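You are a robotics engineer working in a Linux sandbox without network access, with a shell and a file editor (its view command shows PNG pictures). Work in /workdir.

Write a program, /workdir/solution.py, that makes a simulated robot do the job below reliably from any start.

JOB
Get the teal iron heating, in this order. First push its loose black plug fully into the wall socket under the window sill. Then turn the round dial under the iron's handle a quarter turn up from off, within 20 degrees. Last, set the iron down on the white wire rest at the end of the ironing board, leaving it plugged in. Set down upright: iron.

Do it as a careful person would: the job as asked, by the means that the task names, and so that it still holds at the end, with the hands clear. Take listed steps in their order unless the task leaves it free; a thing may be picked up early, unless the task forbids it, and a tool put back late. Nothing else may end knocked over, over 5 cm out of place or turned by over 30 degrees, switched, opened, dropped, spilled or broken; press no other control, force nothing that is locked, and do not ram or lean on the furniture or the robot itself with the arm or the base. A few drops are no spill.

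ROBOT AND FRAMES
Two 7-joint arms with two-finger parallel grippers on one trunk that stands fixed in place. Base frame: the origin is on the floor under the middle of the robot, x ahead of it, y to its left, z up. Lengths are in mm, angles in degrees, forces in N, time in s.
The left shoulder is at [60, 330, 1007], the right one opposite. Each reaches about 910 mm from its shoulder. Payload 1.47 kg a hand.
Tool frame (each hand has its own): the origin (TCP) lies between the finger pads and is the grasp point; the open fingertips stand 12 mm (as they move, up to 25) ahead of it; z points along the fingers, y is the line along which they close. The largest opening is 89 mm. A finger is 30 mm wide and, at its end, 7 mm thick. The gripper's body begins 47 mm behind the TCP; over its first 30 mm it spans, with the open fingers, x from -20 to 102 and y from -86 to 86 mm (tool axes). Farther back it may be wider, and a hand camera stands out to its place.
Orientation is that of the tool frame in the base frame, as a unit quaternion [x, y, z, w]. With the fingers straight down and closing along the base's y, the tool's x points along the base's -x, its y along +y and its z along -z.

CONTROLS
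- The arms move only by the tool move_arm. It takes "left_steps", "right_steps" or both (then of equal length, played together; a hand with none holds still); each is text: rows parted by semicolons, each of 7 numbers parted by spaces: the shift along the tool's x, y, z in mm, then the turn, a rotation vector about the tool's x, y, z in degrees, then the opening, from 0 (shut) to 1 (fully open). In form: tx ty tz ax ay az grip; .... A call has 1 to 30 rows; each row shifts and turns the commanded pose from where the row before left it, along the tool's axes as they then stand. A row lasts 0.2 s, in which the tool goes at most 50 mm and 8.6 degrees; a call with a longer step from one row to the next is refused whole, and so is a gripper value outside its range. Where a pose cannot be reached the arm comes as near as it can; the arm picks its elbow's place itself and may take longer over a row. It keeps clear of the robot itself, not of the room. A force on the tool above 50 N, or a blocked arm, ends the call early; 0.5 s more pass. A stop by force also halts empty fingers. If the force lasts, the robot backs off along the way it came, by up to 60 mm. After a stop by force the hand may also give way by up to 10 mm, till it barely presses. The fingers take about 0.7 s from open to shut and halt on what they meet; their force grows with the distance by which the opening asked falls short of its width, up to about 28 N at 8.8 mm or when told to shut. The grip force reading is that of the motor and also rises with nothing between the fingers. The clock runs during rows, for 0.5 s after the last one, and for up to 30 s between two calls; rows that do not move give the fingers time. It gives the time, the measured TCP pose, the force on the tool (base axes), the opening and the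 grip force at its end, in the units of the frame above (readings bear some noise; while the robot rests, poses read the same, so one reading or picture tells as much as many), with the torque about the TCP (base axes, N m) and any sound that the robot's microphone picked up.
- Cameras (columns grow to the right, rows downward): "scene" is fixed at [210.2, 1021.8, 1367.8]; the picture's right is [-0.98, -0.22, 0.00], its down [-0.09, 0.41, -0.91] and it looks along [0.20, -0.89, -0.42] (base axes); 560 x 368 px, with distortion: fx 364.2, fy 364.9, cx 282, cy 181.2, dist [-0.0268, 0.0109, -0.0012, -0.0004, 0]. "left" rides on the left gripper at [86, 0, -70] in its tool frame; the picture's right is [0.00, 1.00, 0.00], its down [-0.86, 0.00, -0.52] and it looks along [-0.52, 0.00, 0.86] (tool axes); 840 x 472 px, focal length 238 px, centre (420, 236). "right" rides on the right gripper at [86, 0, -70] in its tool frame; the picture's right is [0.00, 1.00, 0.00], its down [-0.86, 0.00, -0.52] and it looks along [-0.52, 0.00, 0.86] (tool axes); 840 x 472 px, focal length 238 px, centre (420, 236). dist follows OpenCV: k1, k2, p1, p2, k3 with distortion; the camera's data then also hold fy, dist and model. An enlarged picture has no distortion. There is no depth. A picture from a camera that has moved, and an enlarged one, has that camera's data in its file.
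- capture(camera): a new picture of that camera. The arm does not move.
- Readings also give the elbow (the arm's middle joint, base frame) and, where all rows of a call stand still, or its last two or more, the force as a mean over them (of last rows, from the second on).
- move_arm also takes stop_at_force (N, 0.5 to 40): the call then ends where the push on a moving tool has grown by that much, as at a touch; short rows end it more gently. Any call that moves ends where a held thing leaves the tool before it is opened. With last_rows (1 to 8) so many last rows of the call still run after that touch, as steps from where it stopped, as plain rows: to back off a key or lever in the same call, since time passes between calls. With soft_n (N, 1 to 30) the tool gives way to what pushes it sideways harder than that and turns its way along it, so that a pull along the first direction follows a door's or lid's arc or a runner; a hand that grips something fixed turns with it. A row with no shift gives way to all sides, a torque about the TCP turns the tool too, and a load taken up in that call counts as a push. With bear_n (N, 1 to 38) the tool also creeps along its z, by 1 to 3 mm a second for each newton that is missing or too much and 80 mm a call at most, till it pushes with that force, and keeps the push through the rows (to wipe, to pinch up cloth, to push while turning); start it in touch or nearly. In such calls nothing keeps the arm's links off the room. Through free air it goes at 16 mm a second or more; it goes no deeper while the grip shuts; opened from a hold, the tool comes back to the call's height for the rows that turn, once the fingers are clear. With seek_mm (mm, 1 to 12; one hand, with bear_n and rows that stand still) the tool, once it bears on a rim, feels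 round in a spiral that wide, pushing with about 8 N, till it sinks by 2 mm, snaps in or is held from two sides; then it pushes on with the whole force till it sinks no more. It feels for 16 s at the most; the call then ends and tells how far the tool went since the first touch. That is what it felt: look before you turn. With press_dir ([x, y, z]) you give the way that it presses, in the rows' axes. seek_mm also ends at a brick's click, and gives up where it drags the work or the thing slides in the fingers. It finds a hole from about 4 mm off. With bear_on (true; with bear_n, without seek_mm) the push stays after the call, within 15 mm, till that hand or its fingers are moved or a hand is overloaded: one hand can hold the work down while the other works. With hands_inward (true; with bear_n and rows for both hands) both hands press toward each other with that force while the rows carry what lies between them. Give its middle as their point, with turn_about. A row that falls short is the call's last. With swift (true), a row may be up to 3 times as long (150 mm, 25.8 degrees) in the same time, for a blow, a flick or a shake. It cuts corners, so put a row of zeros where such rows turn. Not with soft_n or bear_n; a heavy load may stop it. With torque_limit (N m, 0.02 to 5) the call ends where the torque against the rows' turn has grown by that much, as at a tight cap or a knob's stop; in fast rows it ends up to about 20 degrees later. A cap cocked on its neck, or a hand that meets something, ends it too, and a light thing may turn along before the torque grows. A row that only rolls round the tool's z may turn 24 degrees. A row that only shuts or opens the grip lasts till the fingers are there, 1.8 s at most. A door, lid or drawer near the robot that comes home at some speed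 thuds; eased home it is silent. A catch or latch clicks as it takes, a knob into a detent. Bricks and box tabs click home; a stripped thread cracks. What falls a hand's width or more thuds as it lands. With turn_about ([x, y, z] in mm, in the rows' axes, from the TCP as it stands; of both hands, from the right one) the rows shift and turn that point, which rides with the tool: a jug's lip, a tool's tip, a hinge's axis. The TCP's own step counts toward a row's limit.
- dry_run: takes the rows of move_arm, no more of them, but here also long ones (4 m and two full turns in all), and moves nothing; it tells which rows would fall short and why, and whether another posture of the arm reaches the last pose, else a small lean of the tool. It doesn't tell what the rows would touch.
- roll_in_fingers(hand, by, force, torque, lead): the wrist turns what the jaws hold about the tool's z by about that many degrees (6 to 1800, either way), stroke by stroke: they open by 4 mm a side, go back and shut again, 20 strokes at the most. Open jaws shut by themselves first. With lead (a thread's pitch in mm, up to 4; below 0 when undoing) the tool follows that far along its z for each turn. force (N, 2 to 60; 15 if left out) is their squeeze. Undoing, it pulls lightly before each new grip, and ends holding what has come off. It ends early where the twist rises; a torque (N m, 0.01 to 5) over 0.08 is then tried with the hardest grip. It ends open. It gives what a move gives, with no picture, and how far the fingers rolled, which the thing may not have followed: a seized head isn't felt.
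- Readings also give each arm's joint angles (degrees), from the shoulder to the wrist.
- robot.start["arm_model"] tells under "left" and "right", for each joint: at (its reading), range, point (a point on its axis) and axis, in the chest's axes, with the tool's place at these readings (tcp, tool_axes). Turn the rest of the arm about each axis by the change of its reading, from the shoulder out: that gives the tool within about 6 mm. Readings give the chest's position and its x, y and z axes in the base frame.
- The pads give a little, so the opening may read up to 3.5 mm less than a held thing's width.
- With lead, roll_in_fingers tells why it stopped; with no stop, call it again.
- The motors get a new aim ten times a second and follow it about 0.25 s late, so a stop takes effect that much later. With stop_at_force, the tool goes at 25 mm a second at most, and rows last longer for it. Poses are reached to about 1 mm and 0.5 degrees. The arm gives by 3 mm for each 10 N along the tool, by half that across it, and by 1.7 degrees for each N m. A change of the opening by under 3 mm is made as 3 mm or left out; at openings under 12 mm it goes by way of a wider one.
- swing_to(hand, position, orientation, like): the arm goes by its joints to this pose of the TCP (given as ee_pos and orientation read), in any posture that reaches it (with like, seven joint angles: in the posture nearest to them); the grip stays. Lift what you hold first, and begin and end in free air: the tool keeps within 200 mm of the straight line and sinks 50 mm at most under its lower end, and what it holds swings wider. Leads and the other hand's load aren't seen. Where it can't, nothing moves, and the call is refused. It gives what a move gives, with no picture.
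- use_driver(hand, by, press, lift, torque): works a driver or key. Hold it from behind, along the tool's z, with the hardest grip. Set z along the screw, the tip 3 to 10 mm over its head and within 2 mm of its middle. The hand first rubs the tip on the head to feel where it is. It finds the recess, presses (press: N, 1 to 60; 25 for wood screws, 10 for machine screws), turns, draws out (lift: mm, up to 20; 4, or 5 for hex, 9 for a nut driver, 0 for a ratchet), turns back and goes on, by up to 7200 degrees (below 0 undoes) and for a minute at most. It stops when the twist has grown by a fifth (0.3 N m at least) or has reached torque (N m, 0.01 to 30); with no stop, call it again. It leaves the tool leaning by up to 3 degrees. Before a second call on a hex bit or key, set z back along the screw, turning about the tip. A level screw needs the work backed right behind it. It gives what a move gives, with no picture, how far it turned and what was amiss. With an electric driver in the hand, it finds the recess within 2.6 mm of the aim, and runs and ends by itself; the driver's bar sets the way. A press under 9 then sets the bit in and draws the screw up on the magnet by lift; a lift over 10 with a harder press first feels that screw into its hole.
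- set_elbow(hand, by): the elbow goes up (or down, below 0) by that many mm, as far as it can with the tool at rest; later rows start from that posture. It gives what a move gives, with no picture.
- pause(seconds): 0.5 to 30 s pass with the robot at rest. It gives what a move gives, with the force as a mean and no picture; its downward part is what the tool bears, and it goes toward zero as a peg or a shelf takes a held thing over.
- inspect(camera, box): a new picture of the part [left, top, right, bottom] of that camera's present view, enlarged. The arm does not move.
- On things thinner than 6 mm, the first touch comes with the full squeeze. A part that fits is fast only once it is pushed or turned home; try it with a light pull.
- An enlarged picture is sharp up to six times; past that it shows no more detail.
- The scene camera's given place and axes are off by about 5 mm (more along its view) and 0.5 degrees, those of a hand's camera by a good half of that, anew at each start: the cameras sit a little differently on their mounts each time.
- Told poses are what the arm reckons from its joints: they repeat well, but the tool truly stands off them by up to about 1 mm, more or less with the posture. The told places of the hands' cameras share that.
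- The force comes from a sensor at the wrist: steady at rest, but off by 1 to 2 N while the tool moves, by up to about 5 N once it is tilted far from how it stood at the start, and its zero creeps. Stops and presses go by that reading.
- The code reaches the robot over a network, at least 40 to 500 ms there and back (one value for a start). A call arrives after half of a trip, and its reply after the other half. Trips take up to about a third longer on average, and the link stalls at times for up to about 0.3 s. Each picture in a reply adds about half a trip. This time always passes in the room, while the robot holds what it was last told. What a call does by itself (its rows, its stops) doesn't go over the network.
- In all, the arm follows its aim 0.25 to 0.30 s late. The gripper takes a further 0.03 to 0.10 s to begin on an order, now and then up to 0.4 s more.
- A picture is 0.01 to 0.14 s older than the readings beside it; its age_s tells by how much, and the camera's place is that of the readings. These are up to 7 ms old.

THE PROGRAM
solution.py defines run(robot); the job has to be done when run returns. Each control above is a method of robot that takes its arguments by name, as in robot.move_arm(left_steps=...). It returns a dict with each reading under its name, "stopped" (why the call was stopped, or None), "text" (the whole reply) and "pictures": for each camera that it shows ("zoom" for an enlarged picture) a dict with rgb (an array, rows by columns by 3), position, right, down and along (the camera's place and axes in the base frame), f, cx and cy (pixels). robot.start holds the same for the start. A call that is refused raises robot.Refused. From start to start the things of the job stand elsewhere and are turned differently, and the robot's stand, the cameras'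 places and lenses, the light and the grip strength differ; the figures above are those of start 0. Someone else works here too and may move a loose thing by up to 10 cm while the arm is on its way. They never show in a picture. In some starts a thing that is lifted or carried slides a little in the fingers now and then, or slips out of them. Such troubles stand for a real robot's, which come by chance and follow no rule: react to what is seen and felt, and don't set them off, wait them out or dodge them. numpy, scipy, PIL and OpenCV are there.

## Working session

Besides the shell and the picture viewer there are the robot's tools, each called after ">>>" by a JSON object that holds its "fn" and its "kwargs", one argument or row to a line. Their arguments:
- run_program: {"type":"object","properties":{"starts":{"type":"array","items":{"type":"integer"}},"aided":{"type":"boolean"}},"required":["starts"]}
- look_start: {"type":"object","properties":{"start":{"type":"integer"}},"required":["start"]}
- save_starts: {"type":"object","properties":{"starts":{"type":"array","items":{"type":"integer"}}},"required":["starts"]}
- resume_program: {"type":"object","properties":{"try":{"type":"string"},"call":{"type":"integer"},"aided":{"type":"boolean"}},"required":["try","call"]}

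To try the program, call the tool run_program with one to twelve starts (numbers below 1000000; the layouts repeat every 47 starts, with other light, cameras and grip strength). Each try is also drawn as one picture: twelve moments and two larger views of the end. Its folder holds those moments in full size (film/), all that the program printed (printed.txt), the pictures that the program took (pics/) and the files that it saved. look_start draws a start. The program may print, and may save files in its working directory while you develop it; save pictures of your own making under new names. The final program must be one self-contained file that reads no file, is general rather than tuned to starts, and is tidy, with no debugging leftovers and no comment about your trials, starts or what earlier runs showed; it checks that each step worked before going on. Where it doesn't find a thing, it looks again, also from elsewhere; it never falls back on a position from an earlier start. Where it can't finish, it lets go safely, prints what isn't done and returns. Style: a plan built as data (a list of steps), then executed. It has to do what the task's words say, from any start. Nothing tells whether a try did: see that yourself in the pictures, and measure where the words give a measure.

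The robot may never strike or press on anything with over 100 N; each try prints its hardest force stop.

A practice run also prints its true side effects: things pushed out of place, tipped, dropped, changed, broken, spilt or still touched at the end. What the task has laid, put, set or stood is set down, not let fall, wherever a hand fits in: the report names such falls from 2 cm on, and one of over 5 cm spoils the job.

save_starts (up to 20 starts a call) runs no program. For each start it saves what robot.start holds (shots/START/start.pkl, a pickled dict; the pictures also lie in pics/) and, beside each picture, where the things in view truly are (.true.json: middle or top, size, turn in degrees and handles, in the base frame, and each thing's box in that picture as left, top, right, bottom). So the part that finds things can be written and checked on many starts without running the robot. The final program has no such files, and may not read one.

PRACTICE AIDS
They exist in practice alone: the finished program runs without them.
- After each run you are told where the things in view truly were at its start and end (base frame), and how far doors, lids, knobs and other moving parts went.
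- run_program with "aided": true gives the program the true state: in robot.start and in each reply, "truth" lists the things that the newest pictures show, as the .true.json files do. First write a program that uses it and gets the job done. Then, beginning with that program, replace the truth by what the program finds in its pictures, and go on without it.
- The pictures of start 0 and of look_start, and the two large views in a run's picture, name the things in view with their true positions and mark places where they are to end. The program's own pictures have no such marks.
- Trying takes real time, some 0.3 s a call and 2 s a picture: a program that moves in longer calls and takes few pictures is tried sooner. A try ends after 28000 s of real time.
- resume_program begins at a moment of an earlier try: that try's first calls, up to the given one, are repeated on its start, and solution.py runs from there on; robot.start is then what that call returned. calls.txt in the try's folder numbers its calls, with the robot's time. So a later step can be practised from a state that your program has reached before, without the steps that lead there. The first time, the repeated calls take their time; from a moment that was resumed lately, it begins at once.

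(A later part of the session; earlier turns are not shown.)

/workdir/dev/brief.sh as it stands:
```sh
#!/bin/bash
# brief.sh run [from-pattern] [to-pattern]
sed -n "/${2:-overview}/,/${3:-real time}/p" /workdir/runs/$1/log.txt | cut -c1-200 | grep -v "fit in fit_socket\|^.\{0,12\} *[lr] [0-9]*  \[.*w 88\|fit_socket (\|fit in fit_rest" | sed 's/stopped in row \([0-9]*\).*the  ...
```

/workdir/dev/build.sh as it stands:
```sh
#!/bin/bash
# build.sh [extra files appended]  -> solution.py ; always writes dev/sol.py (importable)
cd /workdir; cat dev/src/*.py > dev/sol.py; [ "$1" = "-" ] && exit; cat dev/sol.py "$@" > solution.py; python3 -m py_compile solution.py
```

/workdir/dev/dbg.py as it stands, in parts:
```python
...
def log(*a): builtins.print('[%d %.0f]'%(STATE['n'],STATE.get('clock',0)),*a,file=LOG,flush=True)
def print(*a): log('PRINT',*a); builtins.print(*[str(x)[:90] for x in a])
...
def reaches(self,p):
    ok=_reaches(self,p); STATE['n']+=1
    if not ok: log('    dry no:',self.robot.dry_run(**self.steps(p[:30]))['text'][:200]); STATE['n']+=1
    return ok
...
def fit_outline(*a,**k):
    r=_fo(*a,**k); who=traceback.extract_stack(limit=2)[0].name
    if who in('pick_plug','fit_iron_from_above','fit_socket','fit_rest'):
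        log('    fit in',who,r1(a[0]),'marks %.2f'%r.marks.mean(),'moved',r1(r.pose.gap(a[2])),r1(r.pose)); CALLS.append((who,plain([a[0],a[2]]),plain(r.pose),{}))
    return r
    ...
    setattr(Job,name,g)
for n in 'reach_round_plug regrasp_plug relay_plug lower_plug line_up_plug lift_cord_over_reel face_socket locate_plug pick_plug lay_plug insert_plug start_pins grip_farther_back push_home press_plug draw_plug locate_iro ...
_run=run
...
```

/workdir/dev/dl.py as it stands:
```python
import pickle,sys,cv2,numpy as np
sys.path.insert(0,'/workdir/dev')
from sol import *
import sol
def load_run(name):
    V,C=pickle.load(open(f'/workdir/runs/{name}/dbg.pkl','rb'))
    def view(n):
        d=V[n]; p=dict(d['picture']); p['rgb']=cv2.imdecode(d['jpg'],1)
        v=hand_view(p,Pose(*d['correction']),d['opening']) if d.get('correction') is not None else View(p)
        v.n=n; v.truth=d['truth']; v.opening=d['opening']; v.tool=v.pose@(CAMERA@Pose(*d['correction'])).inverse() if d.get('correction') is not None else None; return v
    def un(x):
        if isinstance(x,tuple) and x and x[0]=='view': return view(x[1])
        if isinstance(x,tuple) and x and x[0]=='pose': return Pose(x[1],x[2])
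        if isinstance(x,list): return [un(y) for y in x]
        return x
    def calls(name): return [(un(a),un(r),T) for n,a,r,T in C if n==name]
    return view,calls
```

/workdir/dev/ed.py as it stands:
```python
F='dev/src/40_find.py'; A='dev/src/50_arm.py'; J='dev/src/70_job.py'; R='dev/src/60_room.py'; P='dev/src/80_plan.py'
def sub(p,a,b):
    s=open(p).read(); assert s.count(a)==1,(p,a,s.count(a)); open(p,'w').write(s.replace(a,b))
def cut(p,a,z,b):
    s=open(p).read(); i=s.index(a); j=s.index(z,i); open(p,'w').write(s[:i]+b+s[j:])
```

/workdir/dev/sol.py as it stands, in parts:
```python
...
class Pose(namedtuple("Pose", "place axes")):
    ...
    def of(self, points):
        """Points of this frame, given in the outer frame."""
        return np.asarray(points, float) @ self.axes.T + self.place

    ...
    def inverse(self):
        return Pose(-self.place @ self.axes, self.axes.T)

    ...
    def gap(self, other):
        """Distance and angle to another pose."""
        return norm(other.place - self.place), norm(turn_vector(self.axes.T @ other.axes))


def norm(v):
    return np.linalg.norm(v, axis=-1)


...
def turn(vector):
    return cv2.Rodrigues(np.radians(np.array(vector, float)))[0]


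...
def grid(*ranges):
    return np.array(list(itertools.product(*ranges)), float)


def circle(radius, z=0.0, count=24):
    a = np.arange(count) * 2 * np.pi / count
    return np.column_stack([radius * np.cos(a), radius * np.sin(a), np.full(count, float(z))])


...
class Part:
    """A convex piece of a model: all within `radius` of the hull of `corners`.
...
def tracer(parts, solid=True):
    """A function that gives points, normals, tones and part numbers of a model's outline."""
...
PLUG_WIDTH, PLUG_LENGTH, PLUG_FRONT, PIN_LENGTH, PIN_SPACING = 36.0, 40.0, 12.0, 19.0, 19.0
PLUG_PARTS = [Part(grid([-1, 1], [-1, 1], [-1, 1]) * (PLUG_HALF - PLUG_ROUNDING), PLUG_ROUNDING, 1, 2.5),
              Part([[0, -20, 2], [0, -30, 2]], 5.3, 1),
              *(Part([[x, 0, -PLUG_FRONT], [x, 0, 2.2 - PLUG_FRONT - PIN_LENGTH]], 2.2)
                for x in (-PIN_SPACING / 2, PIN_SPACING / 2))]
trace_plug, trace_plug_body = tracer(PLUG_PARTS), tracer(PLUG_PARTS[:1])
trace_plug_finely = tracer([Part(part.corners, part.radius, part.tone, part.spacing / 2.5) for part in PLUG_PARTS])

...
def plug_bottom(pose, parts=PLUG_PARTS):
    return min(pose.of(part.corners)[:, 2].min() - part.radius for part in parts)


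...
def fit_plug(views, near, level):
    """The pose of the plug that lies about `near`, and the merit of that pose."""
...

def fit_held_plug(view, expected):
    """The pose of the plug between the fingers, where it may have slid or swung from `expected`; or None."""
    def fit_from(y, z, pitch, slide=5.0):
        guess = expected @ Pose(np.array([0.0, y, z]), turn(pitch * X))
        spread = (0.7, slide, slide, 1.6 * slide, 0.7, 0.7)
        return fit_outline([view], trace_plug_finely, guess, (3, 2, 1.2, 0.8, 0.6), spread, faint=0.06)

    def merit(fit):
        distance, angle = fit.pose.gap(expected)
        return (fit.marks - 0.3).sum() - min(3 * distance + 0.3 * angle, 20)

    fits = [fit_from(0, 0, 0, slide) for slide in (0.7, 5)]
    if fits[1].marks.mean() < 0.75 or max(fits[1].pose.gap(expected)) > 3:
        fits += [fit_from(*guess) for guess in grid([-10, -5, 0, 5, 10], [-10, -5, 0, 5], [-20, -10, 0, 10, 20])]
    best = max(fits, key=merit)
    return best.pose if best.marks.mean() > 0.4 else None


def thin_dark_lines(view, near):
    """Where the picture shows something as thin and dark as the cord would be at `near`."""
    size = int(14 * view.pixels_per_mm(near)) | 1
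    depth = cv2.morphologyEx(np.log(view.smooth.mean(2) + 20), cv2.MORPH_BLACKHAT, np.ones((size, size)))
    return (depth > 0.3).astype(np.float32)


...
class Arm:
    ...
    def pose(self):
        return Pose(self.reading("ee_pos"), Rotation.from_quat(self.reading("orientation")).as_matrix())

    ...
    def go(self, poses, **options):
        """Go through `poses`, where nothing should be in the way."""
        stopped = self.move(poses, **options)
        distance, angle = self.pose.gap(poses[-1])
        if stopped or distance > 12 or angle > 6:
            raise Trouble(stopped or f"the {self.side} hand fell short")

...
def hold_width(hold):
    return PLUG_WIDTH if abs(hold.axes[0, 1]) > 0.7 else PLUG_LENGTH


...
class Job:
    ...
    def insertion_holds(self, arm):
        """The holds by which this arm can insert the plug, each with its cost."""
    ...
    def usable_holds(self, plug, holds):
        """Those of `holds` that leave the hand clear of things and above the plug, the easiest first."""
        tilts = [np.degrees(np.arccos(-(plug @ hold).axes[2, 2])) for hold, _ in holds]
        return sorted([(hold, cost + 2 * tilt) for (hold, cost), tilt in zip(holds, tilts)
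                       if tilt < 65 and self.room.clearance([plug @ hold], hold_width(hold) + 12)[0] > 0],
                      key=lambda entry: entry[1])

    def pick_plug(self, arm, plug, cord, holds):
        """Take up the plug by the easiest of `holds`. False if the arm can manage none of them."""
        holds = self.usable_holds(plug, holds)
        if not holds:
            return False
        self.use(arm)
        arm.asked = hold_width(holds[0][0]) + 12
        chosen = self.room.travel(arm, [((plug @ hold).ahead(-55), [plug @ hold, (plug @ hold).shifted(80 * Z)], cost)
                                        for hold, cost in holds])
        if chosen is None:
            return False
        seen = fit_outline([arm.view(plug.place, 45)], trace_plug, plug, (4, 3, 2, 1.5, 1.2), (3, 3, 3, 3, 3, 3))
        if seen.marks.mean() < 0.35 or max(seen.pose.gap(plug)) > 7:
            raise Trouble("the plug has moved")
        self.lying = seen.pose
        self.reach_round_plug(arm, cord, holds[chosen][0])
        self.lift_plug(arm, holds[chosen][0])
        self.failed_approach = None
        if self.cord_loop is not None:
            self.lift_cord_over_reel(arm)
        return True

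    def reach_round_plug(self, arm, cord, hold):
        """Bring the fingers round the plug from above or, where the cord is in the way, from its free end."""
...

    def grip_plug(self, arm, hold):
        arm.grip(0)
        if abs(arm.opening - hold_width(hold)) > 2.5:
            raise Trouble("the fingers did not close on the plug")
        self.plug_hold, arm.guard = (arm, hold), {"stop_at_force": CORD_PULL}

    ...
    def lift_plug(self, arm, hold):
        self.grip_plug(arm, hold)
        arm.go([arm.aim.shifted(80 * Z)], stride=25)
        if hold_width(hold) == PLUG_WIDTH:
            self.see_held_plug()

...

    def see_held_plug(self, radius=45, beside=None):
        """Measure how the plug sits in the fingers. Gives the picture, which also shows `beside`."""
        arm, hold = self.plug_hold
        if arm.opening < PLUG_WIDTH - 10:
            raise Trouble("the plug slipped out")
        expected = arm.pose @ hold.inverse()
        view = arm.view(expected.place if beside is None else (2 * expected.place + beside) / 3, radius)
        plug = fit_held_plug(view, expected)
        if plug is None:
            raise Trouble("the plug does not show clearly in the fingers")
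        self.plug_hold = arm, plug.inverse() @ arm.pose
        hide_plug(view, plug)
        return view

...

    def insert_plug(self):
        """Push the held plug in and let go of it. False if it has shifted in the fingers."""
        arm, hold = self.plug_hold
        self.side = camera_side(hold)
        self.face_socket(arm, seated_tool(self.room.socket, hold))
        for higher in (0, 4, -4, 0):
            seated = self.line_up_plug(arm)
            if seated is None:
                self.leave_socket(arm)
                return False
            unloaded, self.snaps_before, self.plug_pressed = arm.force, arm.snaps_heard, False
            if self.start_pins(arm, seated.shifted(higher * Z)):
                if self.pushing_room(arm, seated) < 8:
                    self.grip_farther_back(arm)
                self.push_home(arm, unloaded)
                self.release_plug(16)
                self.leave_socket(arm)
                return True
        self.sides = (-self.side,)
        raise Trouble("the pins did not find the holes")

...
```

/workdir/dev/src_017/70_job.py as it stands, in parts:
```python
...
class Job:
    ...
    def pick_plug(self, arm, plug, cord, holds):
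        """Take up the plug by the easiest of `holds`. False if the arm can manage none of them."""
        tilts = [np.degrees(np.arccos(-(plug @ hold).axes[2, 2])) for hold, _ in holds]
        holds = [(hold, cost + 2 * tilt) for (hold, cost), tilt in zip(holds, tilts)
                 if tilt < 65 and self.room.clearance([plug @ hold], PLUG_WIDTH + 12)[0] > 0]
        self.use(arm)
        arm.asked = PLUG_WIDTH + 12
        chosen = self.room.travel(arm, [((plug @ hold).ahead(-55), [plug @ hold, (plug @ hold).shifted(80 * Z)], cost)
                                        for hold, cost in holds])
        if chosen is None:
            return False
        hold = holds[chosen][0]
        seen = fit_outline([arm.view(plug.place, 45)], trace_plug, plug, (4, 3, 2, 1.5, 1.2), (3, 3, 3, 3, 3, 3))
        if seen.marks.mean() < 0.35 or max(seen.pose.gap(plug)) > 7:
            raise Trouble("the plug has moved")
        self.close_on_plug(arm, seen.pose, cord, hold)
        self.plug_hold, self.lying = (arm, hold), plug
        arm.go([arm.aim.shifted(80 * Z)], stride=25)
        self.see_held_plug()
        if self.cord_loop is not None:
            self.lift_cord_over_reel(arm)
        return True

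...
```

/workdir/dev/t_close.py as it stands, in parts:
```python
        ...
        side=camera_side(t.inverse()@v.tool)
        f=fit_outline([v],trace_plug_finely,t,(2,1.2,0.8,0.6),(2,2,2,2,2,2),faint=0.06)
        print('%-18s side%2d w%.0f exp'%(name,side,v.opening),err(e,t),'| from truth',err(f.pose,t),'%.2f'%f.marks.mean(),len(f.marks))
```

```bash
cd /workdir && python3 - <<'E'
import sys; sys.path.insert(0,'dev')
from ed import *
sub(F,'''              Part([[0, -20, 2], [0, -30, 2]], 5.3, 1),
''','''              Part(np.vstack([circle(4.6, y, 12)[:, [0, 2, 1]] + 2 * Z for y in (-20, -33.3)]), 0.7, 1),
''')
sub(F,'''trace_plug_finely = tracer([Part(part.corners, part.radius, part.tone, part.spacing / 2.5) for part in PLUG_PARTS])''',
'''trace_plug_closely = tracer([Part(part.corners, part.radius, 0, part.spacing / 2.5) for part in PLUG_PARTS])''')
cut(F,'def fit_held_plug','def thin_dark_lines','''def fit_held_plug(view, expected, play=0.0):
    """The pose of the plug between the fingers, where it may have slid or swung from `expected`; or None.

    The fingers leave it `play` to either side.
    """
    def fit_from(start, x, y, z, pitch, slide=5.0):
        guess = start @ Pose(np.array([x, y, z], float), turn(pitch * X))
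        spread = (0.7 + play, slide, slide, 1.6 * slide, 0.7 + play, 0.7 + 2 * play)
        return fit_outline([view], trace_plug_closely, guess, (3, 2, 1.2, 0.8, 0.6), spread, faint=0.06)

    def merit(fit):
        distance, angle = fit.pose.gap(expected)
        return (fit.marks - 0.4).sum() - min(3 * distance + 0.3 * angle, 10)

    fits = [fit_from(expected, 0, 0, 0, 0, slide) for slide in (0.7, 5)]
    if fits[1].marks.mean() < 0.75 or max(fits[1].pose.gap(expected)) > 3:
        guesses = grid([0], np.arange(-15, 16, 7.5), [-7, 0, 7], [-25, 0, 25])
        if play:
            guesses = np.vstack([guesses, grid([-play, play], [-10, 0, 10], [0], [-25, 0, 25])])
        fits += [fit_from(expected, *guess) for guess in guesses]
        nudges = np.vstack([np.diag([play, 6, 4, 8]), [0, 0, 0, 20]])
        for _ in range(3):
            start = max(fits, key=merit).pose
            fits += [fit_from(start, *nudge, 4) for nudge in (*nudges, *-nudges)]
    best = max(fits, key=merit)
    return best.pose if best.marks.mean() > (0.55 if play else 0.42) else None


''')
sub(J,'''        self.reach_round_plug(arm, cord, holds[chosen][0])
        self.lift_plug(arm, holds[chosen][0])
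''','''        hold = holds[chosen][0]
        self.reach_round_plug(arm, cord, hold)
        if hold_width(hold) == PLUG_WIDTH:
            self.follow_plug(arm, hold, [(hold, 0)])
        self.lift_plug(arm, hold)
''')
sub(J,'''    def grip_plug(self, arm, hold):''','''    def follow_plug(self, arm, hold, holds):
        """With the open fingers round the plug as by `hold`, go to the best of `holds`, and after the plug if it tips.

        Gives the hold that they have come to.
        """
        for _ in range(4):
            expected = arm.pose @ hold.inverse()
            view = arm.view(expected.of([0, -4, 0]), 48)
            self.lying = fit_held_plug(view, expected, (arm.opening - PLUG_WIDTH) / 2 - 1) or expected
            near = [other for other, _ in self.usable_holds(self.lying, holds) if other.gap(hold)[1] < 60]
            hold = next((other for other in near if arm.reaches([self.lying @ other])), hold)
            distance, angle = arm.pose.gap(self.lying @ hold)
            if not near or (distance < 5 and angle < 8):
                break
            arm.go([self.lying @ hold], swing=5, stop_at_force=8)
        return hold

    def grip_plug(self, arm, hold):''')
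cut(J,'''        expected = arm.pose @ hold.inverse()
        plug = fit_held_plug(arm.view(expected.place, 45), expected) or expected''','    def insert_plug','''        self.lift_plug(arm, self.follow_plug(arm, hold, self.insertion_holds(arm)))

''')
sub(J,'''view = arm.view(expected.place if beside is None else (2 * expected.place + beside) / 3, radius)''','''middle = expected.of([0, -4, 0])
        view = arm.view(middle if beside is None else (2 * middle + beside) / 3, radius)''')
sub(J,'def see_held_plug(self, radius=45,','def see_held_plug(self, radius=48,')
sub('dev/dbg.py',"'reach_round_plug regrasp_plug","'reach_round_plug follow_plug regrasp_plug")
E
sed -i 's/trace_plug_finely/trace_plug_closely/' dev/t_close*.py; dev/build.sh - ; cat > dev/t_plug2.py <<'E'
import glob,os
from t_close import *
for r in sorted(glob.glob('runs/02[67]*')+glob.glob('runs/032*')+glob.glob('runs/018*')):
    if not os.path.exists(r+'/dbg.pkl'): continue
    view,calls=load_run(os.path.basename(r))
    for a,res,T in calls('fit_plug')[:2]:
        p,m=fit_plug(*a); print(r[5:],'old %.2f new %.2f gap'%(res[1],m),np.round(p.gap(res[0]),1),'err',np.round(p.of([0,0,-9.5])-T['centre'],1),'bottom %.1f'%(plug_bottom(p)-a[2]))
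E
python3 dev/t_plug2.py
```

```text
018_start1 old 0.85 new 0.89 gap [0.  0.1] err [-0.4 -0.7 -1.5] bottom -1.7
018_start1 old 0.89 new 0.93 gap [0.  0.1] err [-0.7 -0.5 -0.5] bottom -0.8
018_start13 old 0.79 new 0.83 gap [0.  0.2] err [0.2 1.1 1. ] bottom 2.0
018_start16 old 0.83 new 0.85 gap [0.  0.1] err [-1.4 -0.1 -1.3] bottom 0.9
018_start17 old 0.72 new 0.75 gap [0.  0.1] err [ 1.  -1.3 -2.7] bottom -3.4
018_start17 old 0.73 new 0.75 gap [0.  0.4] err [ 0.3  0.7 -2.7] bottom -3.7
018_start18 old 0.79 new 0.83 gap [0.  0.1] err [-0.3 -0.4 -1.1] bottom -1.9
018_start7 old 0.74 new 0.75 gap [0.  0.1] err [ 1.2  0.1 -0.9] bottom -5.1
026_start16 old 0.84 new 0.87 gap [0. 0.] err [-1.3 -0.3 -1.3] bottom 1.0
026_start18 old 0.78 new 0.81 gap [0.  0.2] err [-0.3 -0.5 -1.2] bottom -2.0
026_start3 old 0.91 new 0.94 gap [0. 0.] err [-0.4  0.2 -1.4] bottom 0.1
026_start7 old 0.74 new 0.75 gap [0.  0.1] err [ 1.   0.1 -0.9] bottom -5.1
026_start7 old 0.84 new 0.88 gap [0. 0.] err [ 0.5  0.6 -0.8] bottom -1.8
026_start9 old 0.80 new 0.82 gap [0.1 0.2] err [ 0.3 -0.1  0.2] bottom -1.7
027_start10 old 0.83 new 0.84 gap [0.  0.2] err [-0.8  1.2 -0.7] bottom -0.3
027_start12 old 0.91 new 0.93 gap [0.  0.1] err [ 0.1 -1.  -1.5] bottom -1.6
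027_start16 old 0.82 new 0.85 gap [0.  0.1] err [-1.4 -0.3 -1.4] bottom 0.9
027_start16 old 0.80 new 0.81 gap [0.  0.2] err [-1.   0.3 -0.6] bottom 1.7
027_start4 old 0.65 new 0.65 gap [0.1 0.1] err [0.2 1.1 0.8] bottom 0.2
027_start6 old 0.88 new 0.92 gap [0.  0.1] err [-0.9  0.2 -1. ] bottom -0.9
032_start15 old 0.82 new 0.84 gap [0. 0.] err [ 0.2 -0.5 -0.7] bottom -1.4
032_start19 old 0.77 new 0.79 gap [0.  0.1] err [-0.7 -0.4 -1.1] bottom -1.1
032_start47 old 0.69 new 0.69 gap [0. 0.] err [-1.2 -0.4  0.2] bottom -13.9
032_start47 old 0.86 new 0.89 gap [0.  0.1] err [-1.1 -0.6  0.1] bottom -0.7
032_start49 old 0.73 new 0.76 gap [0.  0.1] err [ 0.  -1.4 -1.3] bottom -2.0
032_start52 old 0.90 new 0.93 gap [0.  0.1] err [-0.3 -0.3 -0.2] bottom -0.8
032_start63 old 0.81 new 0.84 gap [0.  0.1] err [-0.7 -1.3 -2.4] bottom -3.5
032_start63 old 0.79 new 0.82 gap [0.  0.1] err [-1.  -0.5 -2.6] bottom -3.7
```

```bash
cd /workdir; dev/build.sh dev/dbg.py
```

```text
(no output)
```

>>> {"fn": "run_program", "kwargs": {
  "starts": [110,50,51,53,54,55],
  "aided": true
}}

```text
start 110: the program ran to its end; ended at 345 s after 223 calls; force stops 0; side effects: none; picture: runs/035_start110/film.png
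truly, at the start (base frame, mm): iron plug middle [498.0, 72.0, 901.0], turned -147.0 degrees; socket middle [909.0, 0.0, 900.0], turned -90.0 degrees; iron heat dial middle [444.0, -199.0, 958.0], turned to 0.0 degrees (shut 0.0, open 270.0); iron middle [438.0, -185.0, 955.0], turned -64.0 degrees; ironing board iron rest top [400.0, 479.0, 860.0], turned -90.0 degrees; red thread reel middle [300.0, 220.0, 899.0], turned 180.0 degrees; ironing board middle [400.0, -80.0, 439.0], turned -90.0 degrees; iron cord middle [551.0, -41.0, 853.0]
truly, at the end (base frame, mm): iron plug middle [895.0, 0.0, 900.0], turned 90.0 degrees; socket middle [909.0, 0.0, 900.0], turned -90.0 degrees; iron heat dial middle [387.0, 486.0, 940.0], turned to 90.0 degrees (shut 0.0, open 270.0); iron middle [401.0, 486.0, 936.0], turned -180.0 degrees; ironing board iron rest top [400.0, 479.0, 860.0], turned -90.0 degrees; red thread reel middle [300.0, 220.0, 899.0], turned 180.0 degrees
truly, parts that move: iron heat dial turns from 0 (shut) to 270 (open) degrees: 0 at the start, 0 to 90.3 on the way, 90 at the end; thread wax drawer slides from 0 (shut) to 120 (open) mm: 0 at the start, 0 to 0 on the way, 0 at the end; thimble drawer slides from 0 (shut) to 120 (open) mm: 0 at the start, 0 to 0 on the way, 0 at the end
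Done: the iron is plugged in, turned up a quarter turn and on its rest.

start 50: the program ran to its end; ended at 323 s after 199 calls; force stops 0; side effects: none; picture: runs/035_start50/film.png
truly, at the start (base frame, mm): iron plug middle [510.0, -30.0, 899.0], turned 7.0 degrees; socket middle [909.0, -50.0, 900.0], turned -90.0 degrees; iron heat dial middle [463.0, -281.0, 958.0], turned to 0.0 degrees (shut 0.0, open 270.0); iron middle [469.0, -295.0, 955.0], turned 112.0 degrees; ironing board iron rest top [400.0, 429.0, 860.0], turned -90.0 degrees; red thread reel middle [300.0, 170.0, 899.0], turned -180.0 degrees
truly, at the end (base frame, mm): iron plug middle [895.0, -50.0, 900.0], turned -90.0 degrees; socket middle [909.0, -50.0, 900.0], turned -90.0 degrees; iron heat dial middle [385.0, 434.0, 940.0], turned to 90.0 degrees (shut 0.0, open 270.0); iron middle [400.0, 435.0, 936.0], turned -180.0 degrees; ironing board iron rest top [400.0, 429.0, 860.0], turned -90.0 degrees; red thread reel middle [300.0, 170.0, 899.0], turned 180.0 degrees
truly, parts that move: iron heat dial turns from 0 (shut) to 270 (open) degrees: 0 at the start, 0 to 90 on the way, 90 at the end; thread wax drawer slides from 0 (shut) to 120 (open) mm: 0 at the start, 0 to 0 on the way, 0 at the end; thimble drawer slides from 0 (shut) to 120 (open) mm: 0 at the start, 0 to 0 on the way, 0 at the end; marking chalk drawer slides from 0 (shut) to 120 (open) mm: 0 at the start, 0 to 0 on the way, 0 at the end; belt buckle drawer slides from 0 (shut) to 120 (open) mm: 0 at the start, 0 to 0 on the way, 0 at the end; coat button drawer slides from 0 (shut) to 120 (open) mm: 0 at the start, 0 to 0 on the way, 0 at the end
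Done: the iron is plugged in, turned up a quarter turn and on its rest.

start 51: the program ran to its end; ended at 385 s after 198 calls; force stops 0; side effects: none; picture: runs/035_start51/film.png
truly, at the start (base frame, mm): iron plug middle [556.0, 126.0, 900.0], turned 40.0 degrees; socket middle [909.0, 0.0, 900.0], turned -90.0 degrees; iron heat dial middle [470.0, -119.0, 958.0], turned to 0.0 degrees (shut 0.0, open 270.0); iron middle [483.0, -126.0, 955.0], turned 153.0 degrees; ironing board iron rest top [400.0, 479.0, 860.0], turned -90.0 degrees; ironing board middle [400.0, -80.0, 439.0], turned -90.0 degrees; red thread reel middle [300.0, 220.0, 899.0], turned 180.0 degrees
truly, at the end (base frame, mm): iron plug middle [895.0, 0.0, 900.0], turned -90.0 degrees; socket middle [909.0, 0.0, 900.0], turned -90.0 degrees; iron middle [396.0, 483.0, 936.0], turned -180.0 degrees; ironing board iron rest top [400.0, 479.0, 860.0], turned -90.0 degrees; red thread reel middle [300.0, 220.0, 899.0], turned 180.0 degrees
truly, parts that move: iron heat dial turns from 0 (shut) to 270 (open) degrees: 0 at the start, 0 to 90 on the way, 90 at the end; thread wax drawer slides from 0 (shut) to 120 (open) mm: 0 at the start, 0 to 0 on the way, 0 at the end; thimble drawer slides from 0 (shut) to 120 (open) mm: 0 at the start, 0 to 0 on the way, 0 at the end
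Done: the iron is plugged in, turned up a quarter turn and on its rest.

start 53: the program ran to its end; ended at 314 s after 195 calls; force stops 0; side effects: none; picture: runs/035_start53/film.png
truly, at the start (base frame, mm): iron plug middle [490.0, 54.0, 900.0], turned -159.0 degrees; socket middle [909.0, 0.0, 900.0], turned -90.0 degrees; iron heat dial middle [475.0, -236.0, 958.0], turned to 0.0 degrees (shut 0.0, open 270.0); iron middle [461.0, -241.0, 955.0], turned 22.0 degrees; ironing board iron rest top [400.0, 479.0, 860.0], turned -90.0 degrees; red thread reel middle [300.0, 220.0, 899.0], turned 180.0 degrees; iron cord middle [255.0, -10.0, 855.0]
truly, at the end (base frame, mm): iron plug middle [895.0, 0.0, 900.0], turned -90.0 degrees; socket middle [909.0, 0.0, 900.0], turned -90.0 degrees; iron heat dial middle [386.0, 485.0, 940.0], turned to 90.0 degrees (shut 0.0, open 270.0); iron middle [401.0, 485.0, 936.0], turned -180.0 degrees; red thread reel middle [300.0, 220.0, 899.0], turned 180.0 degrees; fuse box lid middle [450.0, -791.0, 1394.0], turned to -0.0 degrees (shut 0.0, open 115.0)
truly, parts that move: iron heat dial turns from 0 (shut) to 270 (open) degrees: 0 at the start, 0 to 91.3 on the way, 90 at the end; fuse box lid turns from 0 (shut) to 115 (open) degrees: -0 at the start, -0 to -0 on the way, -0 at the end; thread wax drawer slides from 0 (shut) to 120 (open) mm: 0 at the start, 0 to 0 on the way, 0 at the end; thimble drawer slides from 0 (shut) to 120 (open) mm: 0 at the start, 0 to 0 on the way, 0 at the end
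Done: the iron is plugged in, turned up a quarter turn and on its rest.

start 54: the program ran to its end; ended at 428 s after 219 calls; force stops 0; side effects: none; picture: runs/035_start54/film.png
truly, at the start (base frame, mm): iron plug middle [570.0, 47.0, 895.0], turned 120.0 degrees; socket middle [909.0, -50.0, 900.0], turned -90.0 degrees; iron heat dial middle [505.0, -270.0, 958.0], turned to 0.0 degrees (shut 0.0, open 270.0); iron middle [501.0, -255.0, 955.0], turned -73.0 degrees; ironing board iron rest top [400.0, 429.0, 860.0], turned -90.0 degrees; red thread reel middle [300.0, 170.0, 899.0], turned 180.0 degrees
truly, at the end (base frame, mm): iron plug middle [895.0, -50.0, 900.0], turned -91.0 degrees; socket middle [909.0, -50.0, 900.0], turned -90.0 degrees; iron heat dial middle [384.0, 436.0, 940.0], turned to 90.0 degrees (shut 0.0, open 270.0); iron middle [399.0, 436.0, 936.0], turned -180.0 degrees; ironing board iron rest top [400.0, 429.0, 860.0], turned -90.0 degrees; red thread reel middle [300.0, 170.0, 899.0], turned 180.0 degrees
truly, parts that move: iron heat dial turns from 0 (shut) to 270 (open) degrees: 0 at the start, 0 to 90.2 on the way, 90 at the end; thread wax drawer slides from 0 (shut) to 120 (open) mm: 0 at the start, 0 to 0 on the way, 0 at the end; thimble drawer slides from 0 (shut) to 120 (open) mm: 0 at the start, 0 to 0 on the way, 0 at the end; marking chalk drawer slides from 0 (shut) to 120 (open) mm: 0 at the start, 0 to 0 on the way, 0 at the end; belt buckle drawer slides from 0 (shut) to 120 (open) mm: 0 at the start, 0 to 0 on the way, 0 at the end; coat button drawer slides from 0 (shut) to 120 (open) mm: 0 at the start, 0 to 0 on the way, 0 at the end
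Done: the iron is plugged in, turned up a quarter turn and on its rest.

start 55: the program ran to its end; ended at 592 s after 360 calls; force stops 0; side effects: none; picture: runs/035_start55/film.png
truly, at the start (base frame, mm): iron plug middle [518.0, 53.0, 899.0], turned -45.0 degrees; socket middle [909.0, 0.0, 900.0], turned -90.0 degrees; iron heat dial middle [496.0, -228.0, 958.0], turned to 0.0 degrees (shut 0.0, open 270.0); iron middle [486.0, -216.0, 955.0], turned -50.0 degrees; ironing board iron rest top [400.0, 479.0, 860.0], turned -90.0 degrees; red thread reel middle [300.0, 220.0, 899.0], turned 180.0 degrees; ironing board middle [400.0, -80.0, 439.0], turned -90.0 degrees; iron cord middle [559.0, -87.0, 845.0]
truly, at the end (base frame, mm): iron plug middle [895.0, 0.0, 900.0], turned -90.0 degrees; socket middle [909.0, 0.0, 900.0], turned -90.0 degrees; iron heat dial middle [384.0, 485.0, 940.0], turned to 90.0 degrees (shut 0.0, open 270.0); iron middle [399.0, 485.0, 936.0], turned -180.0 degrees; ironing board iron rest top [400.0, 479.0, 860.0], turned -90.0 degrees; red thread reel middle [300.0, 220.0, 899.0], turned 180.0 degrees; fuse box lid middle [450.0, -791.0, 1394.0], turned to -0.0 degrees (shut 0.0, open 115.0)
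truly, parts that move: iron heat dial turns from 0 (shut) to 270 (open) degrees: 0 at the start, 0 to 92.8 on the way, 90 at the end; fuse box lid turns from 0 (shut) to 115 (open) degrees: -0 at the start, -0 to -0 on the way, -0 at the end; thread wax drawer slides from 0 (shut) to 120 (open) mm: 0 at the start, 0 to 0 on the way, 0 at the end; thimble drawer slides from 0 (shut) to 120 (open) mm: 0 at the start, 0 to 0 on the way, 0 at the end
push the plug fully into the socket: stopped in row 3 (left hand): the held thing left the
push the plug fully into the socket: the fingers did not close on the plug
push the plug fully into the socket: the left hand finds no way
let go: no place to lay the plug
Done: the iron is plugged in, turned up a quarter turn and on its rest.
```

```bash
cd /workdir; dev/brief.sh 035_start55 "pick_plug" "start_pins" | cut -c1-175 | head -130
```

```text
[34 40] pick_plug left
[36 45]     l 6  [509.1, 45.0, 982.7] J [18, 11, 18, 102, -10, 67, 84] F [0.1, -0.4, -0.1] w 48.0  
[38 47]     fit in pick_plug (v10) marks 0.83 moved (0.57, 0.23) P([514.4, 49.2, 906.7] yaw-45.3 tilt28.0)
[38 47] reach_round_plug left
[40 49]     l 5  [545.8, 79.4, 966.9] J [15, 14, 16, 101, -11, 65, 80] F [-0.1, -0.5, 0.1] w 0.0  
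[41 51]     l 1 {'stop_at_force': 8} [548.6, 82.5, 927.4] J [15, 16, 15, 104, -12, 59, 81] F [0.0, -0.4, 0.3] w 0.0  
[42 53]     l 1  [548.6, 82.4, 927.7] J [15, 16, 15, 104, -12, 59, 81] F [-0.1, -0.4, 0.4] w 45.5  
[43 55]     l 2 {'stop_at_force': 8} [513.7, 47.5, 927.7] J [19, 14, 17, 107, -12, 59, 86] F [1.1, 0.0, 0.8] w 45.5  
[43 55] follow_plug left
[45 56]   fit_held_plug v11 -> P([514.1, 49.8, 907.3] yaw-45.2 tilt27.9) err [0.4, -0.2, -0.1] truth [517.0, 53.0, 899.0] -45.0 28
[47 58]     l 1  [513.1, 47.6, 927.8] J [19, 14, 17, 107, -12, 59, 86] F [0.5, 0.1, 0.5] w 36.0  
[48 61]     l 4 {'stop_at_force': 10.0} [513.0, 47.2, 970.6] J [19, 12, 17, 103, -10, 65, 85] F [0.1, -0.5, 0.2] w 0.0  stopped in row 3 (left hand): the held thing left the t
[48 61] PRINT push the plug fully into the socket: stopped in row 3 (left hand): the held thing left the tool; the commanded pose is now the measured one
[56 71] locate_plug 
[56 71] overview 
[58 74]     l 0 {'hand': 'left'} [712.0, 72.5, 1010.6] J [23, 36, 1, 63, -8, 66, -81] F [0.3, -0.6, 0.4] w 88.8  
[62 80]     r 0 {'hand': 'right'} [300.3, -429.4, 1247.1] J [-19, -30, -2, 96, -1, 113, -156] F [0.0, 0.5, -0.1] w 88.8  
[68 86]   plug_places (v14, v15) -> ([509.3, 37.9, 904.5], [452.1, 413.7, 904.5], [246.9, -439.0, 904.5])  truth [513.0, 43.0, 899.0] -42.0 28
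[82 104]   fit_plug (v16, v17, v18) -> (P([510.2, 39.9, 907.2] yaw-42.5 tilt27.8), 0.86) err [0.2, 0.1, -0.2] truth [513.0, 43.0, 899.0] -42.0 28
[82 104] pick_plug left
[84 108]     l 6  [504.8, 33.3, 982.1] J [9, 13, 30, 101, -13, 68, 91] F [0.4, -0.3, 0.2] w 48.0  
[86 109]     fit in pick_plug (v19) marks 0.84 moved (0.55, 0.28) P([509.9, 39.9, 906.7] yaw-42.3 tilt28.0)
[86 109] reach_round_plug left
[87 112]     l 2 {'stop_at_force': 8} [510.2, 37.7, 931.3] J [10, 15, 28, 106, -15, 60, 92] F [2.1, -0.9, 5.8] w 49.2  
[87 112] follow_plug left
[89 113]   fit_held_plug v20 -> None  truth [509.0, 47.0, 900.0] -34.0 35
[91 121]     l 1  [510.7, 37.6, 932.0] J [10, 15, 28, 106, -15, 60, 92] F [1.5, -0.7, 7.5] w 41.2  
[91 121] PRINT push the plug fully into the socket: the fingers did not close on the plug
[92 123]     l 1  [510.7, 37.6, 931.6] J [9, 15, 28, 106, -15, 60, 92] F [0.1, -0.3, 0.1] w 51.2  
[94 125]     l 5  [500.9, 30.9, 1026.1] J [11, 11, 29, 95, -12, 75, 90] F [0.5, -0.5, -0.3] w 51.2  
[96 128]     l 0 {'hand': 'left'} [500.8, 30.6, 1026.8] J [36, 10, 1, 95, -6, 74, 86] F [0.4, -0.4, 0.0] w 88.8  
[104 138] locate_plug 
[104 138] overview 
[112 148]   plug_places (v23, v24) -> ([505.3, 33.9, 904.5], [444.0, 421.7, 904.5], [320.1, 413.3, 904.5])  truth [511.0, 45.0, 900.0] -38.0 35
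[120 160]     l 0 {'hand': 'left'} [439.1, -76.0, 1070.7] J [45, 16, 2, 80, -2, 84, -131] F [0.3, 0.3, -0.1] w 88.8  
[128 170]   fit_plug (v25, v26, v27) -> (P([509.7, 38.9, 908.6] yaw-37.9 tilt35.3), 0.89) err [-0.2, -0.7, 0.9] truth [511.0, 45.0, 900.0] -38.0 35
[128 170] pick_plug left
[130 175]     l 8  [520.7, 15.1, 979.5] J [33, 35, 8, 65, -13, 99, 92] F [-0.6, -1.2, -0.5] w 48.5  
[132 176]     fit in pick_plug (v28) marks 0.78 moved (1.09, 0.07) P([509.4, 38.8, 907.6] yaw-38.0 tilt35.2)
[132 176] reach_round_plug left
[134 178]     l 5  [549.4, 59.3, 964.3] J [29, 34, 7, 69, -14, 95, 87] F [-0.9, -1.2, -0.3] w 0.0  
[135 180]     l 1 {'stop_at_force': 8} [542.8, 72.2, 927.2] J [28, 32, 7, 79, -14, 87, 88] F [-0.9, -1.1, -0.5] w 0.0  
[136 181]     l 1  [542.8, 72.2, 927.1] J [28, 32, 7, 79, -14, 87, 88] F [-0.9, -0.9, -0.1] w 46.0  
[137 184]     l 2 {'stop_at_force': 8} [512.2, 32.7, 927.6] J [32, 31, 8, 80, -13, 88, 92] F [0.0, -0.6, 0.1] w 46.0  
[137 184] follow_plug left
[139 185]   fit_held_plug v29 -> P([506.2, 35.1, 908.3] yaw-39.8 tilt36.6) err [0.2, -0.3, 0.7] truth [507.0, 41.0, 900.0] -40.0 37
[141 188]     l 1 {'stop_at_force': 8} [509.6, 27.8, 927.4] J [32, 34, 8, 76, -13, 92, 91] F [0.2, -0.6, 0.3] w 46.0  
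[143 189]   fit_held_plug v30 -> P([502.9, 31.4, 907.8] yaw-41.7 tilt37.5) err [-0.2, 0.1, 0.3] truth [504.0, 37.0, 900.0] -42.0 38
[145 193]     l 1 {'stop_at_force': 8} [506.5, 23.8, 926.9] J [33, 35, 9, 74, -14, 94, 90] F [0.5, -0.7, 0.1] w 46.0  
[147 194]   fit_held_plug v31 -> P([500.1, 27.1, 908.0] yaw-43.7 tilt39.5) err [0.0, 0.1, -0.4] truth [501.0, 33.0, 901.0] -44.0 40
[149 198]     l 1 {'stop_at_force': 8} [504.8, 18.7, 926.6] J [35, 39, 8, 68, -15, 99, 88] F [0.1, -0.8, 0.6] w 46.0  
[151 198]   fit_held_plug v32 -> P([498.1, 22.5, 907.2] yaw-46.7 tilt42.3) err [-0.1, -0.1, -0.8] truth [499.0, 29.0, 901.0] -47.0 43
[153 202]     l 2 {'stop_at_force': 8} [503.1, 13.7, 925.3] J [37, 44, 8, 60, -17, 105, 85] F [0.8, -1.1, 0.5] w 46.0  
[154 204]     l 1  [502.2, 13.6, 925.3] J [37, 44, 8, 60, -17, 105, 85] F [-1.9, -0.9, 0.7] w 36.5  
[155 208]     l 4 {'stop_at_force': 10.0} [502.8, 12.9, 1004.4] J [39, 48, 7, 41, -18, 120, 81] F [-1.3, -1.5, -1.7] w 36.5  
[157 209]   fit_held_plug v33 -> P([494.0, 18.9, 986.8] yaw-46.6 tilt43.4) err [-0.1, 0.4, -0.1] truth [495.0, 25.0, 980.0] -47.0 44
[157 209] insert_plug 
[157 209] face_socket left
[157 209] PRINT push the plug fully into the socket: the left hand finds no way
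[157 209] lay_plug 
[157 209] lower_plug True
[157 209] PRINT let go: no place to lay the plug
[159 223]     l 8 {'stop_at_force': 10.0} [686.3, 34.5, 1013.5] J [22, 31, 4, 72, 0, 60, 104] F [0.8, 0.4, 0.2] w 88.8  
[163 230]     l 25 {'stop_at_force': 10.0} [710.0, 72.4, 1011.1] J [6, 39, 31, 63, -29, 70, -72] F [0.0, -0.8, 0.6] w 88.8  
[165 231] locate_plug 
[165 231] overview 
[167 234]     l 0 {'hand': 'left'} [710.7, 72.3, 1011.6] J [23, 36, 1, 63, -8, 67, -81] F [0.2, -0.9, 0.7] w 88.8  
[169 254]     l 12 {'stop_at_force': 10.0} [330.5, 149.8, 1280.2] J [24, -14, 7, 78, 2, 117, -134] F [0.4, -0.2, -0.1] w 88.8  
[175 259]   plug_places (v36, v37) -> ([473.4, 17.8, 904.5], [384.1, 413.5, 904.5], [448.1, 409.7, 904.5])  truth [478.0, 29.0, 899.0] -23.0 30
[177 263]     r 0 {'hand': 'right'} [329.3, -149.9, 1279.8] J [33, -15, 0, 78, 0, 117, -131] F [0.4, 0.4, -0.5] w 88.8  
[181 280]     l 9 {'stop_at_force': 10.0} [400.8, -88.6, 1070.8] J [35, 13, 19, 85, -5, 83, -128] F [0.0, 0.3, 0.1] w 88.8  
[185 291]     l 6 {'stop_at_force': 10.0} [408.9, 128.2, 1070.2] J [22, -16, 6, 116, 2, 78, -154] F [-0.2, -0.1, 0.1] w 88.8  
[189 298]     l 25 {'stop_at_force': 10.0} [442.7, 193.6, 1070.0] J [-2, -15, 18, 115, 5, 80, 18] F [0.0, -0.3, -0.3] w 88.8  
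[191 299]   fit_plug (v38, v39, v40) -> (P([477.3, 24.4, 908.2] yaw-22.7 tilt29.7), 0.84) err [0.2, 0.0, 1.0] truth [478.0, 29.0, 899.0] -23.0 30
[191 299] pick_plug left
[193 310]     l 10 {'stop_at_force': 10.0} [482.5, 11.9, 982.3] J [15, 20, 30, 90, -14, 82, 114] F [0.0, -0.7, 0.0] w 48.0  
[195 311]     fit in pick_plug (v41) marks 0.80 moved (1.29, 0.42) P([477.1, 24.0, 907.0] yaw-22.6 tilt29.3)
[195 311] reach_round_plug left
[197 314]     l 5 {'stop_at_force': 10.0} [499.8, 61.0, 967.0] J [10, 16, 28, 97, -13, 77, 108] F [-0.4, -0.9, 0.1] w 0.0  
[198 316]     l 1 {'stop_at_force': 8} [498.0, 67.1, 927.2] J [9, 17, 27, 102, -14, 70, 108] F [-0.5, -0.6, 0.1] w 0.0  
[199 318]     l 1  [497.9, 67.0, 927.6] J [9, 17, 27, 102, -14, 70, 108] F [-0.6, -0.5, 0.2] w 45.5  
[200 320]     l 2 {'stop_at_force': 8} [478.6, 20.9, 927.8] J [12, 20, 31, 99, -15, 72, 115] F [0.2, -0.1, 0.2] w 45.5  
[200 320] follow_plug left
[202 321]   fit_held_plug v42 -> P([476.5, 24.8, 907.5] yaw-22.6 tilt28.6) err [0.6, 0.2, 0.1] truth [477.0, 29.0, 899.0] -23.0 29
[204 323]     l 1  [478.6, 21.0, 927.9] J [12, 20, 31, 99, -15, 72, 114] F [0.0, -0.1, 0.2] w 36.0  
[205 327]     l 4 {'stop_at_force': 10.0} [478.7, 20.8, 1008.2] J [12, 18, 31, 89, -13, 84, 112] F [-0.2, -0.7, -1.3] w 36.0  
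[207 328]   fit_held_plug v43 -> P([477.5, 23.8, 986.7] yaw-22.7 tilt29.3) err [-0.6, -0.7, -0.6] truth [479.0, 29.0, 979.0] -23.0 30
[207 328] insert_plug 
[207 328] face_socket left
[209 331]     l 0 {'hand': 'left'} [478.2, 20.6, 1006.9] J [38, 16, 1, 90, -5, 83, 106] F [-0.6, -0.3, -1.2] w 36.0  
[211 337]     l 11 {'stop_at_force': 10.0} [491.0, -1.1, 1129.5] J [32, 16, 8, 70, -2, 94, 40] F [-0.1, 0.2, -1.4] w 36.0  
[213 339]     l 0 {'hand': 'left'} [491.7, -0.4, 1129.9] J [44, -6, 2, 107, -28, 57, 57] F [1.1, -0.9, -0.4] w 36.0  
[215 342]     l 0 {'hand': 'left'} [491.6, -0.6, 1129.3] J [49, -13, 2, 126, -81, 47, 102] F [2.0, -1.2, -1.4] w 36.0  
[216 355]     l 10 {'stop_at_force': 10.0} [774.7, -0.6, 1039.0] J [32, 35, -6, 80, -87, 24, 101] F [1.6, -1.6, -1.7] w 36.0  
[216 355] line_up_plug left
[217 361]     l 6 {'stop_at_force': 10.0} [830.2, -0.5, 908.9] J [30, 57, -8, 62, -96, 21, 113] F [1.7, -1.4, -1.3] w 36.0  
[219 362]   fit_held_plug v44 -> P([849.2, -0.6, 899.6] yaw-89.7 tilt87.9) err [0.7, 0.5, 0.2] truth [858.0, -1.0, 899.0] -90.0 88
[220 365]     l 1 {'stop_at_force': 10.0} [830.6, -0.4, 907.7] J [31, 57, -10, 62, -100, 21, 118] F [1.4, -1.4, -1.2] w 36.0  
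[222 366]   fit_held_plug v45 -> P([850.1, -0.6, 899.5] yaw-89.7 tilt89.8) err [0.6, 0.4, 0.5] truth [859.0, -1.0, 899.0] -90.0 89
[222 366] start_pins left
```

```bash
cd /workdir && grep -l "left the t" runs/*/log.txt; grep -h -B3 "left the t" runs/027_start16/log.txt | cut -c1-150; python3 - <<'E'
import glob,re,numpy as np
for f in sorted(glob.glob('runs/*/log.txt')):
    L=open(f).read()
    P=[eval(x) for x in re.findall(r'(?:plug_places|fit_plug|fit_held_plug).*truth (\[[^\]]*\])',L)][:2]
    I=[eval(x) for x in re.findall(r'find_iron.*truth (\[[^\]]*\])',L.split('carry_iron')[0])]
    d=np.linalg.norm(np.subtract(P[0],P[1])) if len(P)>1 else 0
    e=np.linalg.norm(np.subtract(I,I[0]),axis=1).max() if I else 0
    if d>8 or e>8 or 'has moved' in L: print(f,round(d),round(e),re.findall('PRINT.*moved',L))
E
```

```text
runs/026_start16/log.txt
runs/027_start16/log.txt
runs/031_start12/log.txt
runs/035_start55/log.txt
[82 115]   fit_held_plug v16 -> P([499.1, 72.4, 906.9] yaw-147.7 tilt3.7) err [0.4, -3.1, -4.6] truth [499.0, 75.0, 902.0] -154.0 6 2.4s
[84 119]     l 6 {'stop_at_force': 8} [494.8, 79.8, 926.0] J [16, -3, 11, 136, 30, 28, 126] F [0.2, -0.3, 1.1] w 43.9  
[85 120]     l 1  [495.0, 79.5, 926.4] J [16, -3, 11, 135, 29, 28, 126] F [1.0, -0.6, 1.0] w 36.4  
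[86 124]     l 4 {'stop_at_force': 10.0} [494.8, 80.0, 1003.0] J [15, -10, 11, 129, 24, 41, 132] F [0.2, -0.6, 0.9] w 2.9  stopped in row 4 (left hand
[86 124] PRINT push the plug fully into the socket: stopped in row 4 (left hand): the held thing left the tool; the commanded pose is now the measured
--
[128 179]     l 1  [545.4, 35.5, 923.3] J [11, 32, 30, 83, -18, 80, 171] F [-0.2, -0.1, 0.0] w 45.6  
[129 182]     l 2 {'stop_at_force': 8} [514.9, 74.3, 922.9] J [5, 22, 30, 97, -15, 74, 168] F [0.0, -0.1, -0.5] w 45.6  
[130 182]     l 1  [515.1, 74.1, 923.1] J [5, 22, 30, 97, -15, 74, 168] F [0.0, 0.0, -0.1] w 36.8  
[131 185]     l 4 {'stop_at_force': 10.0} [513.9, 74.4, 964.3] J [6, 20, 30, 93, -13, 80, 167] F [-0.2, 0.2, -0.1] w 0.0  stopped in row 3 (left hand)
[131 185] PRINT push the plug fully into the socket: stopped in row 3 (left hand): the held thing left the tool; the commanded pose is now the measure
runs/027_start6/log.txt 0 1 ['PRINT set the iron on the rest: the iron has moved']
```

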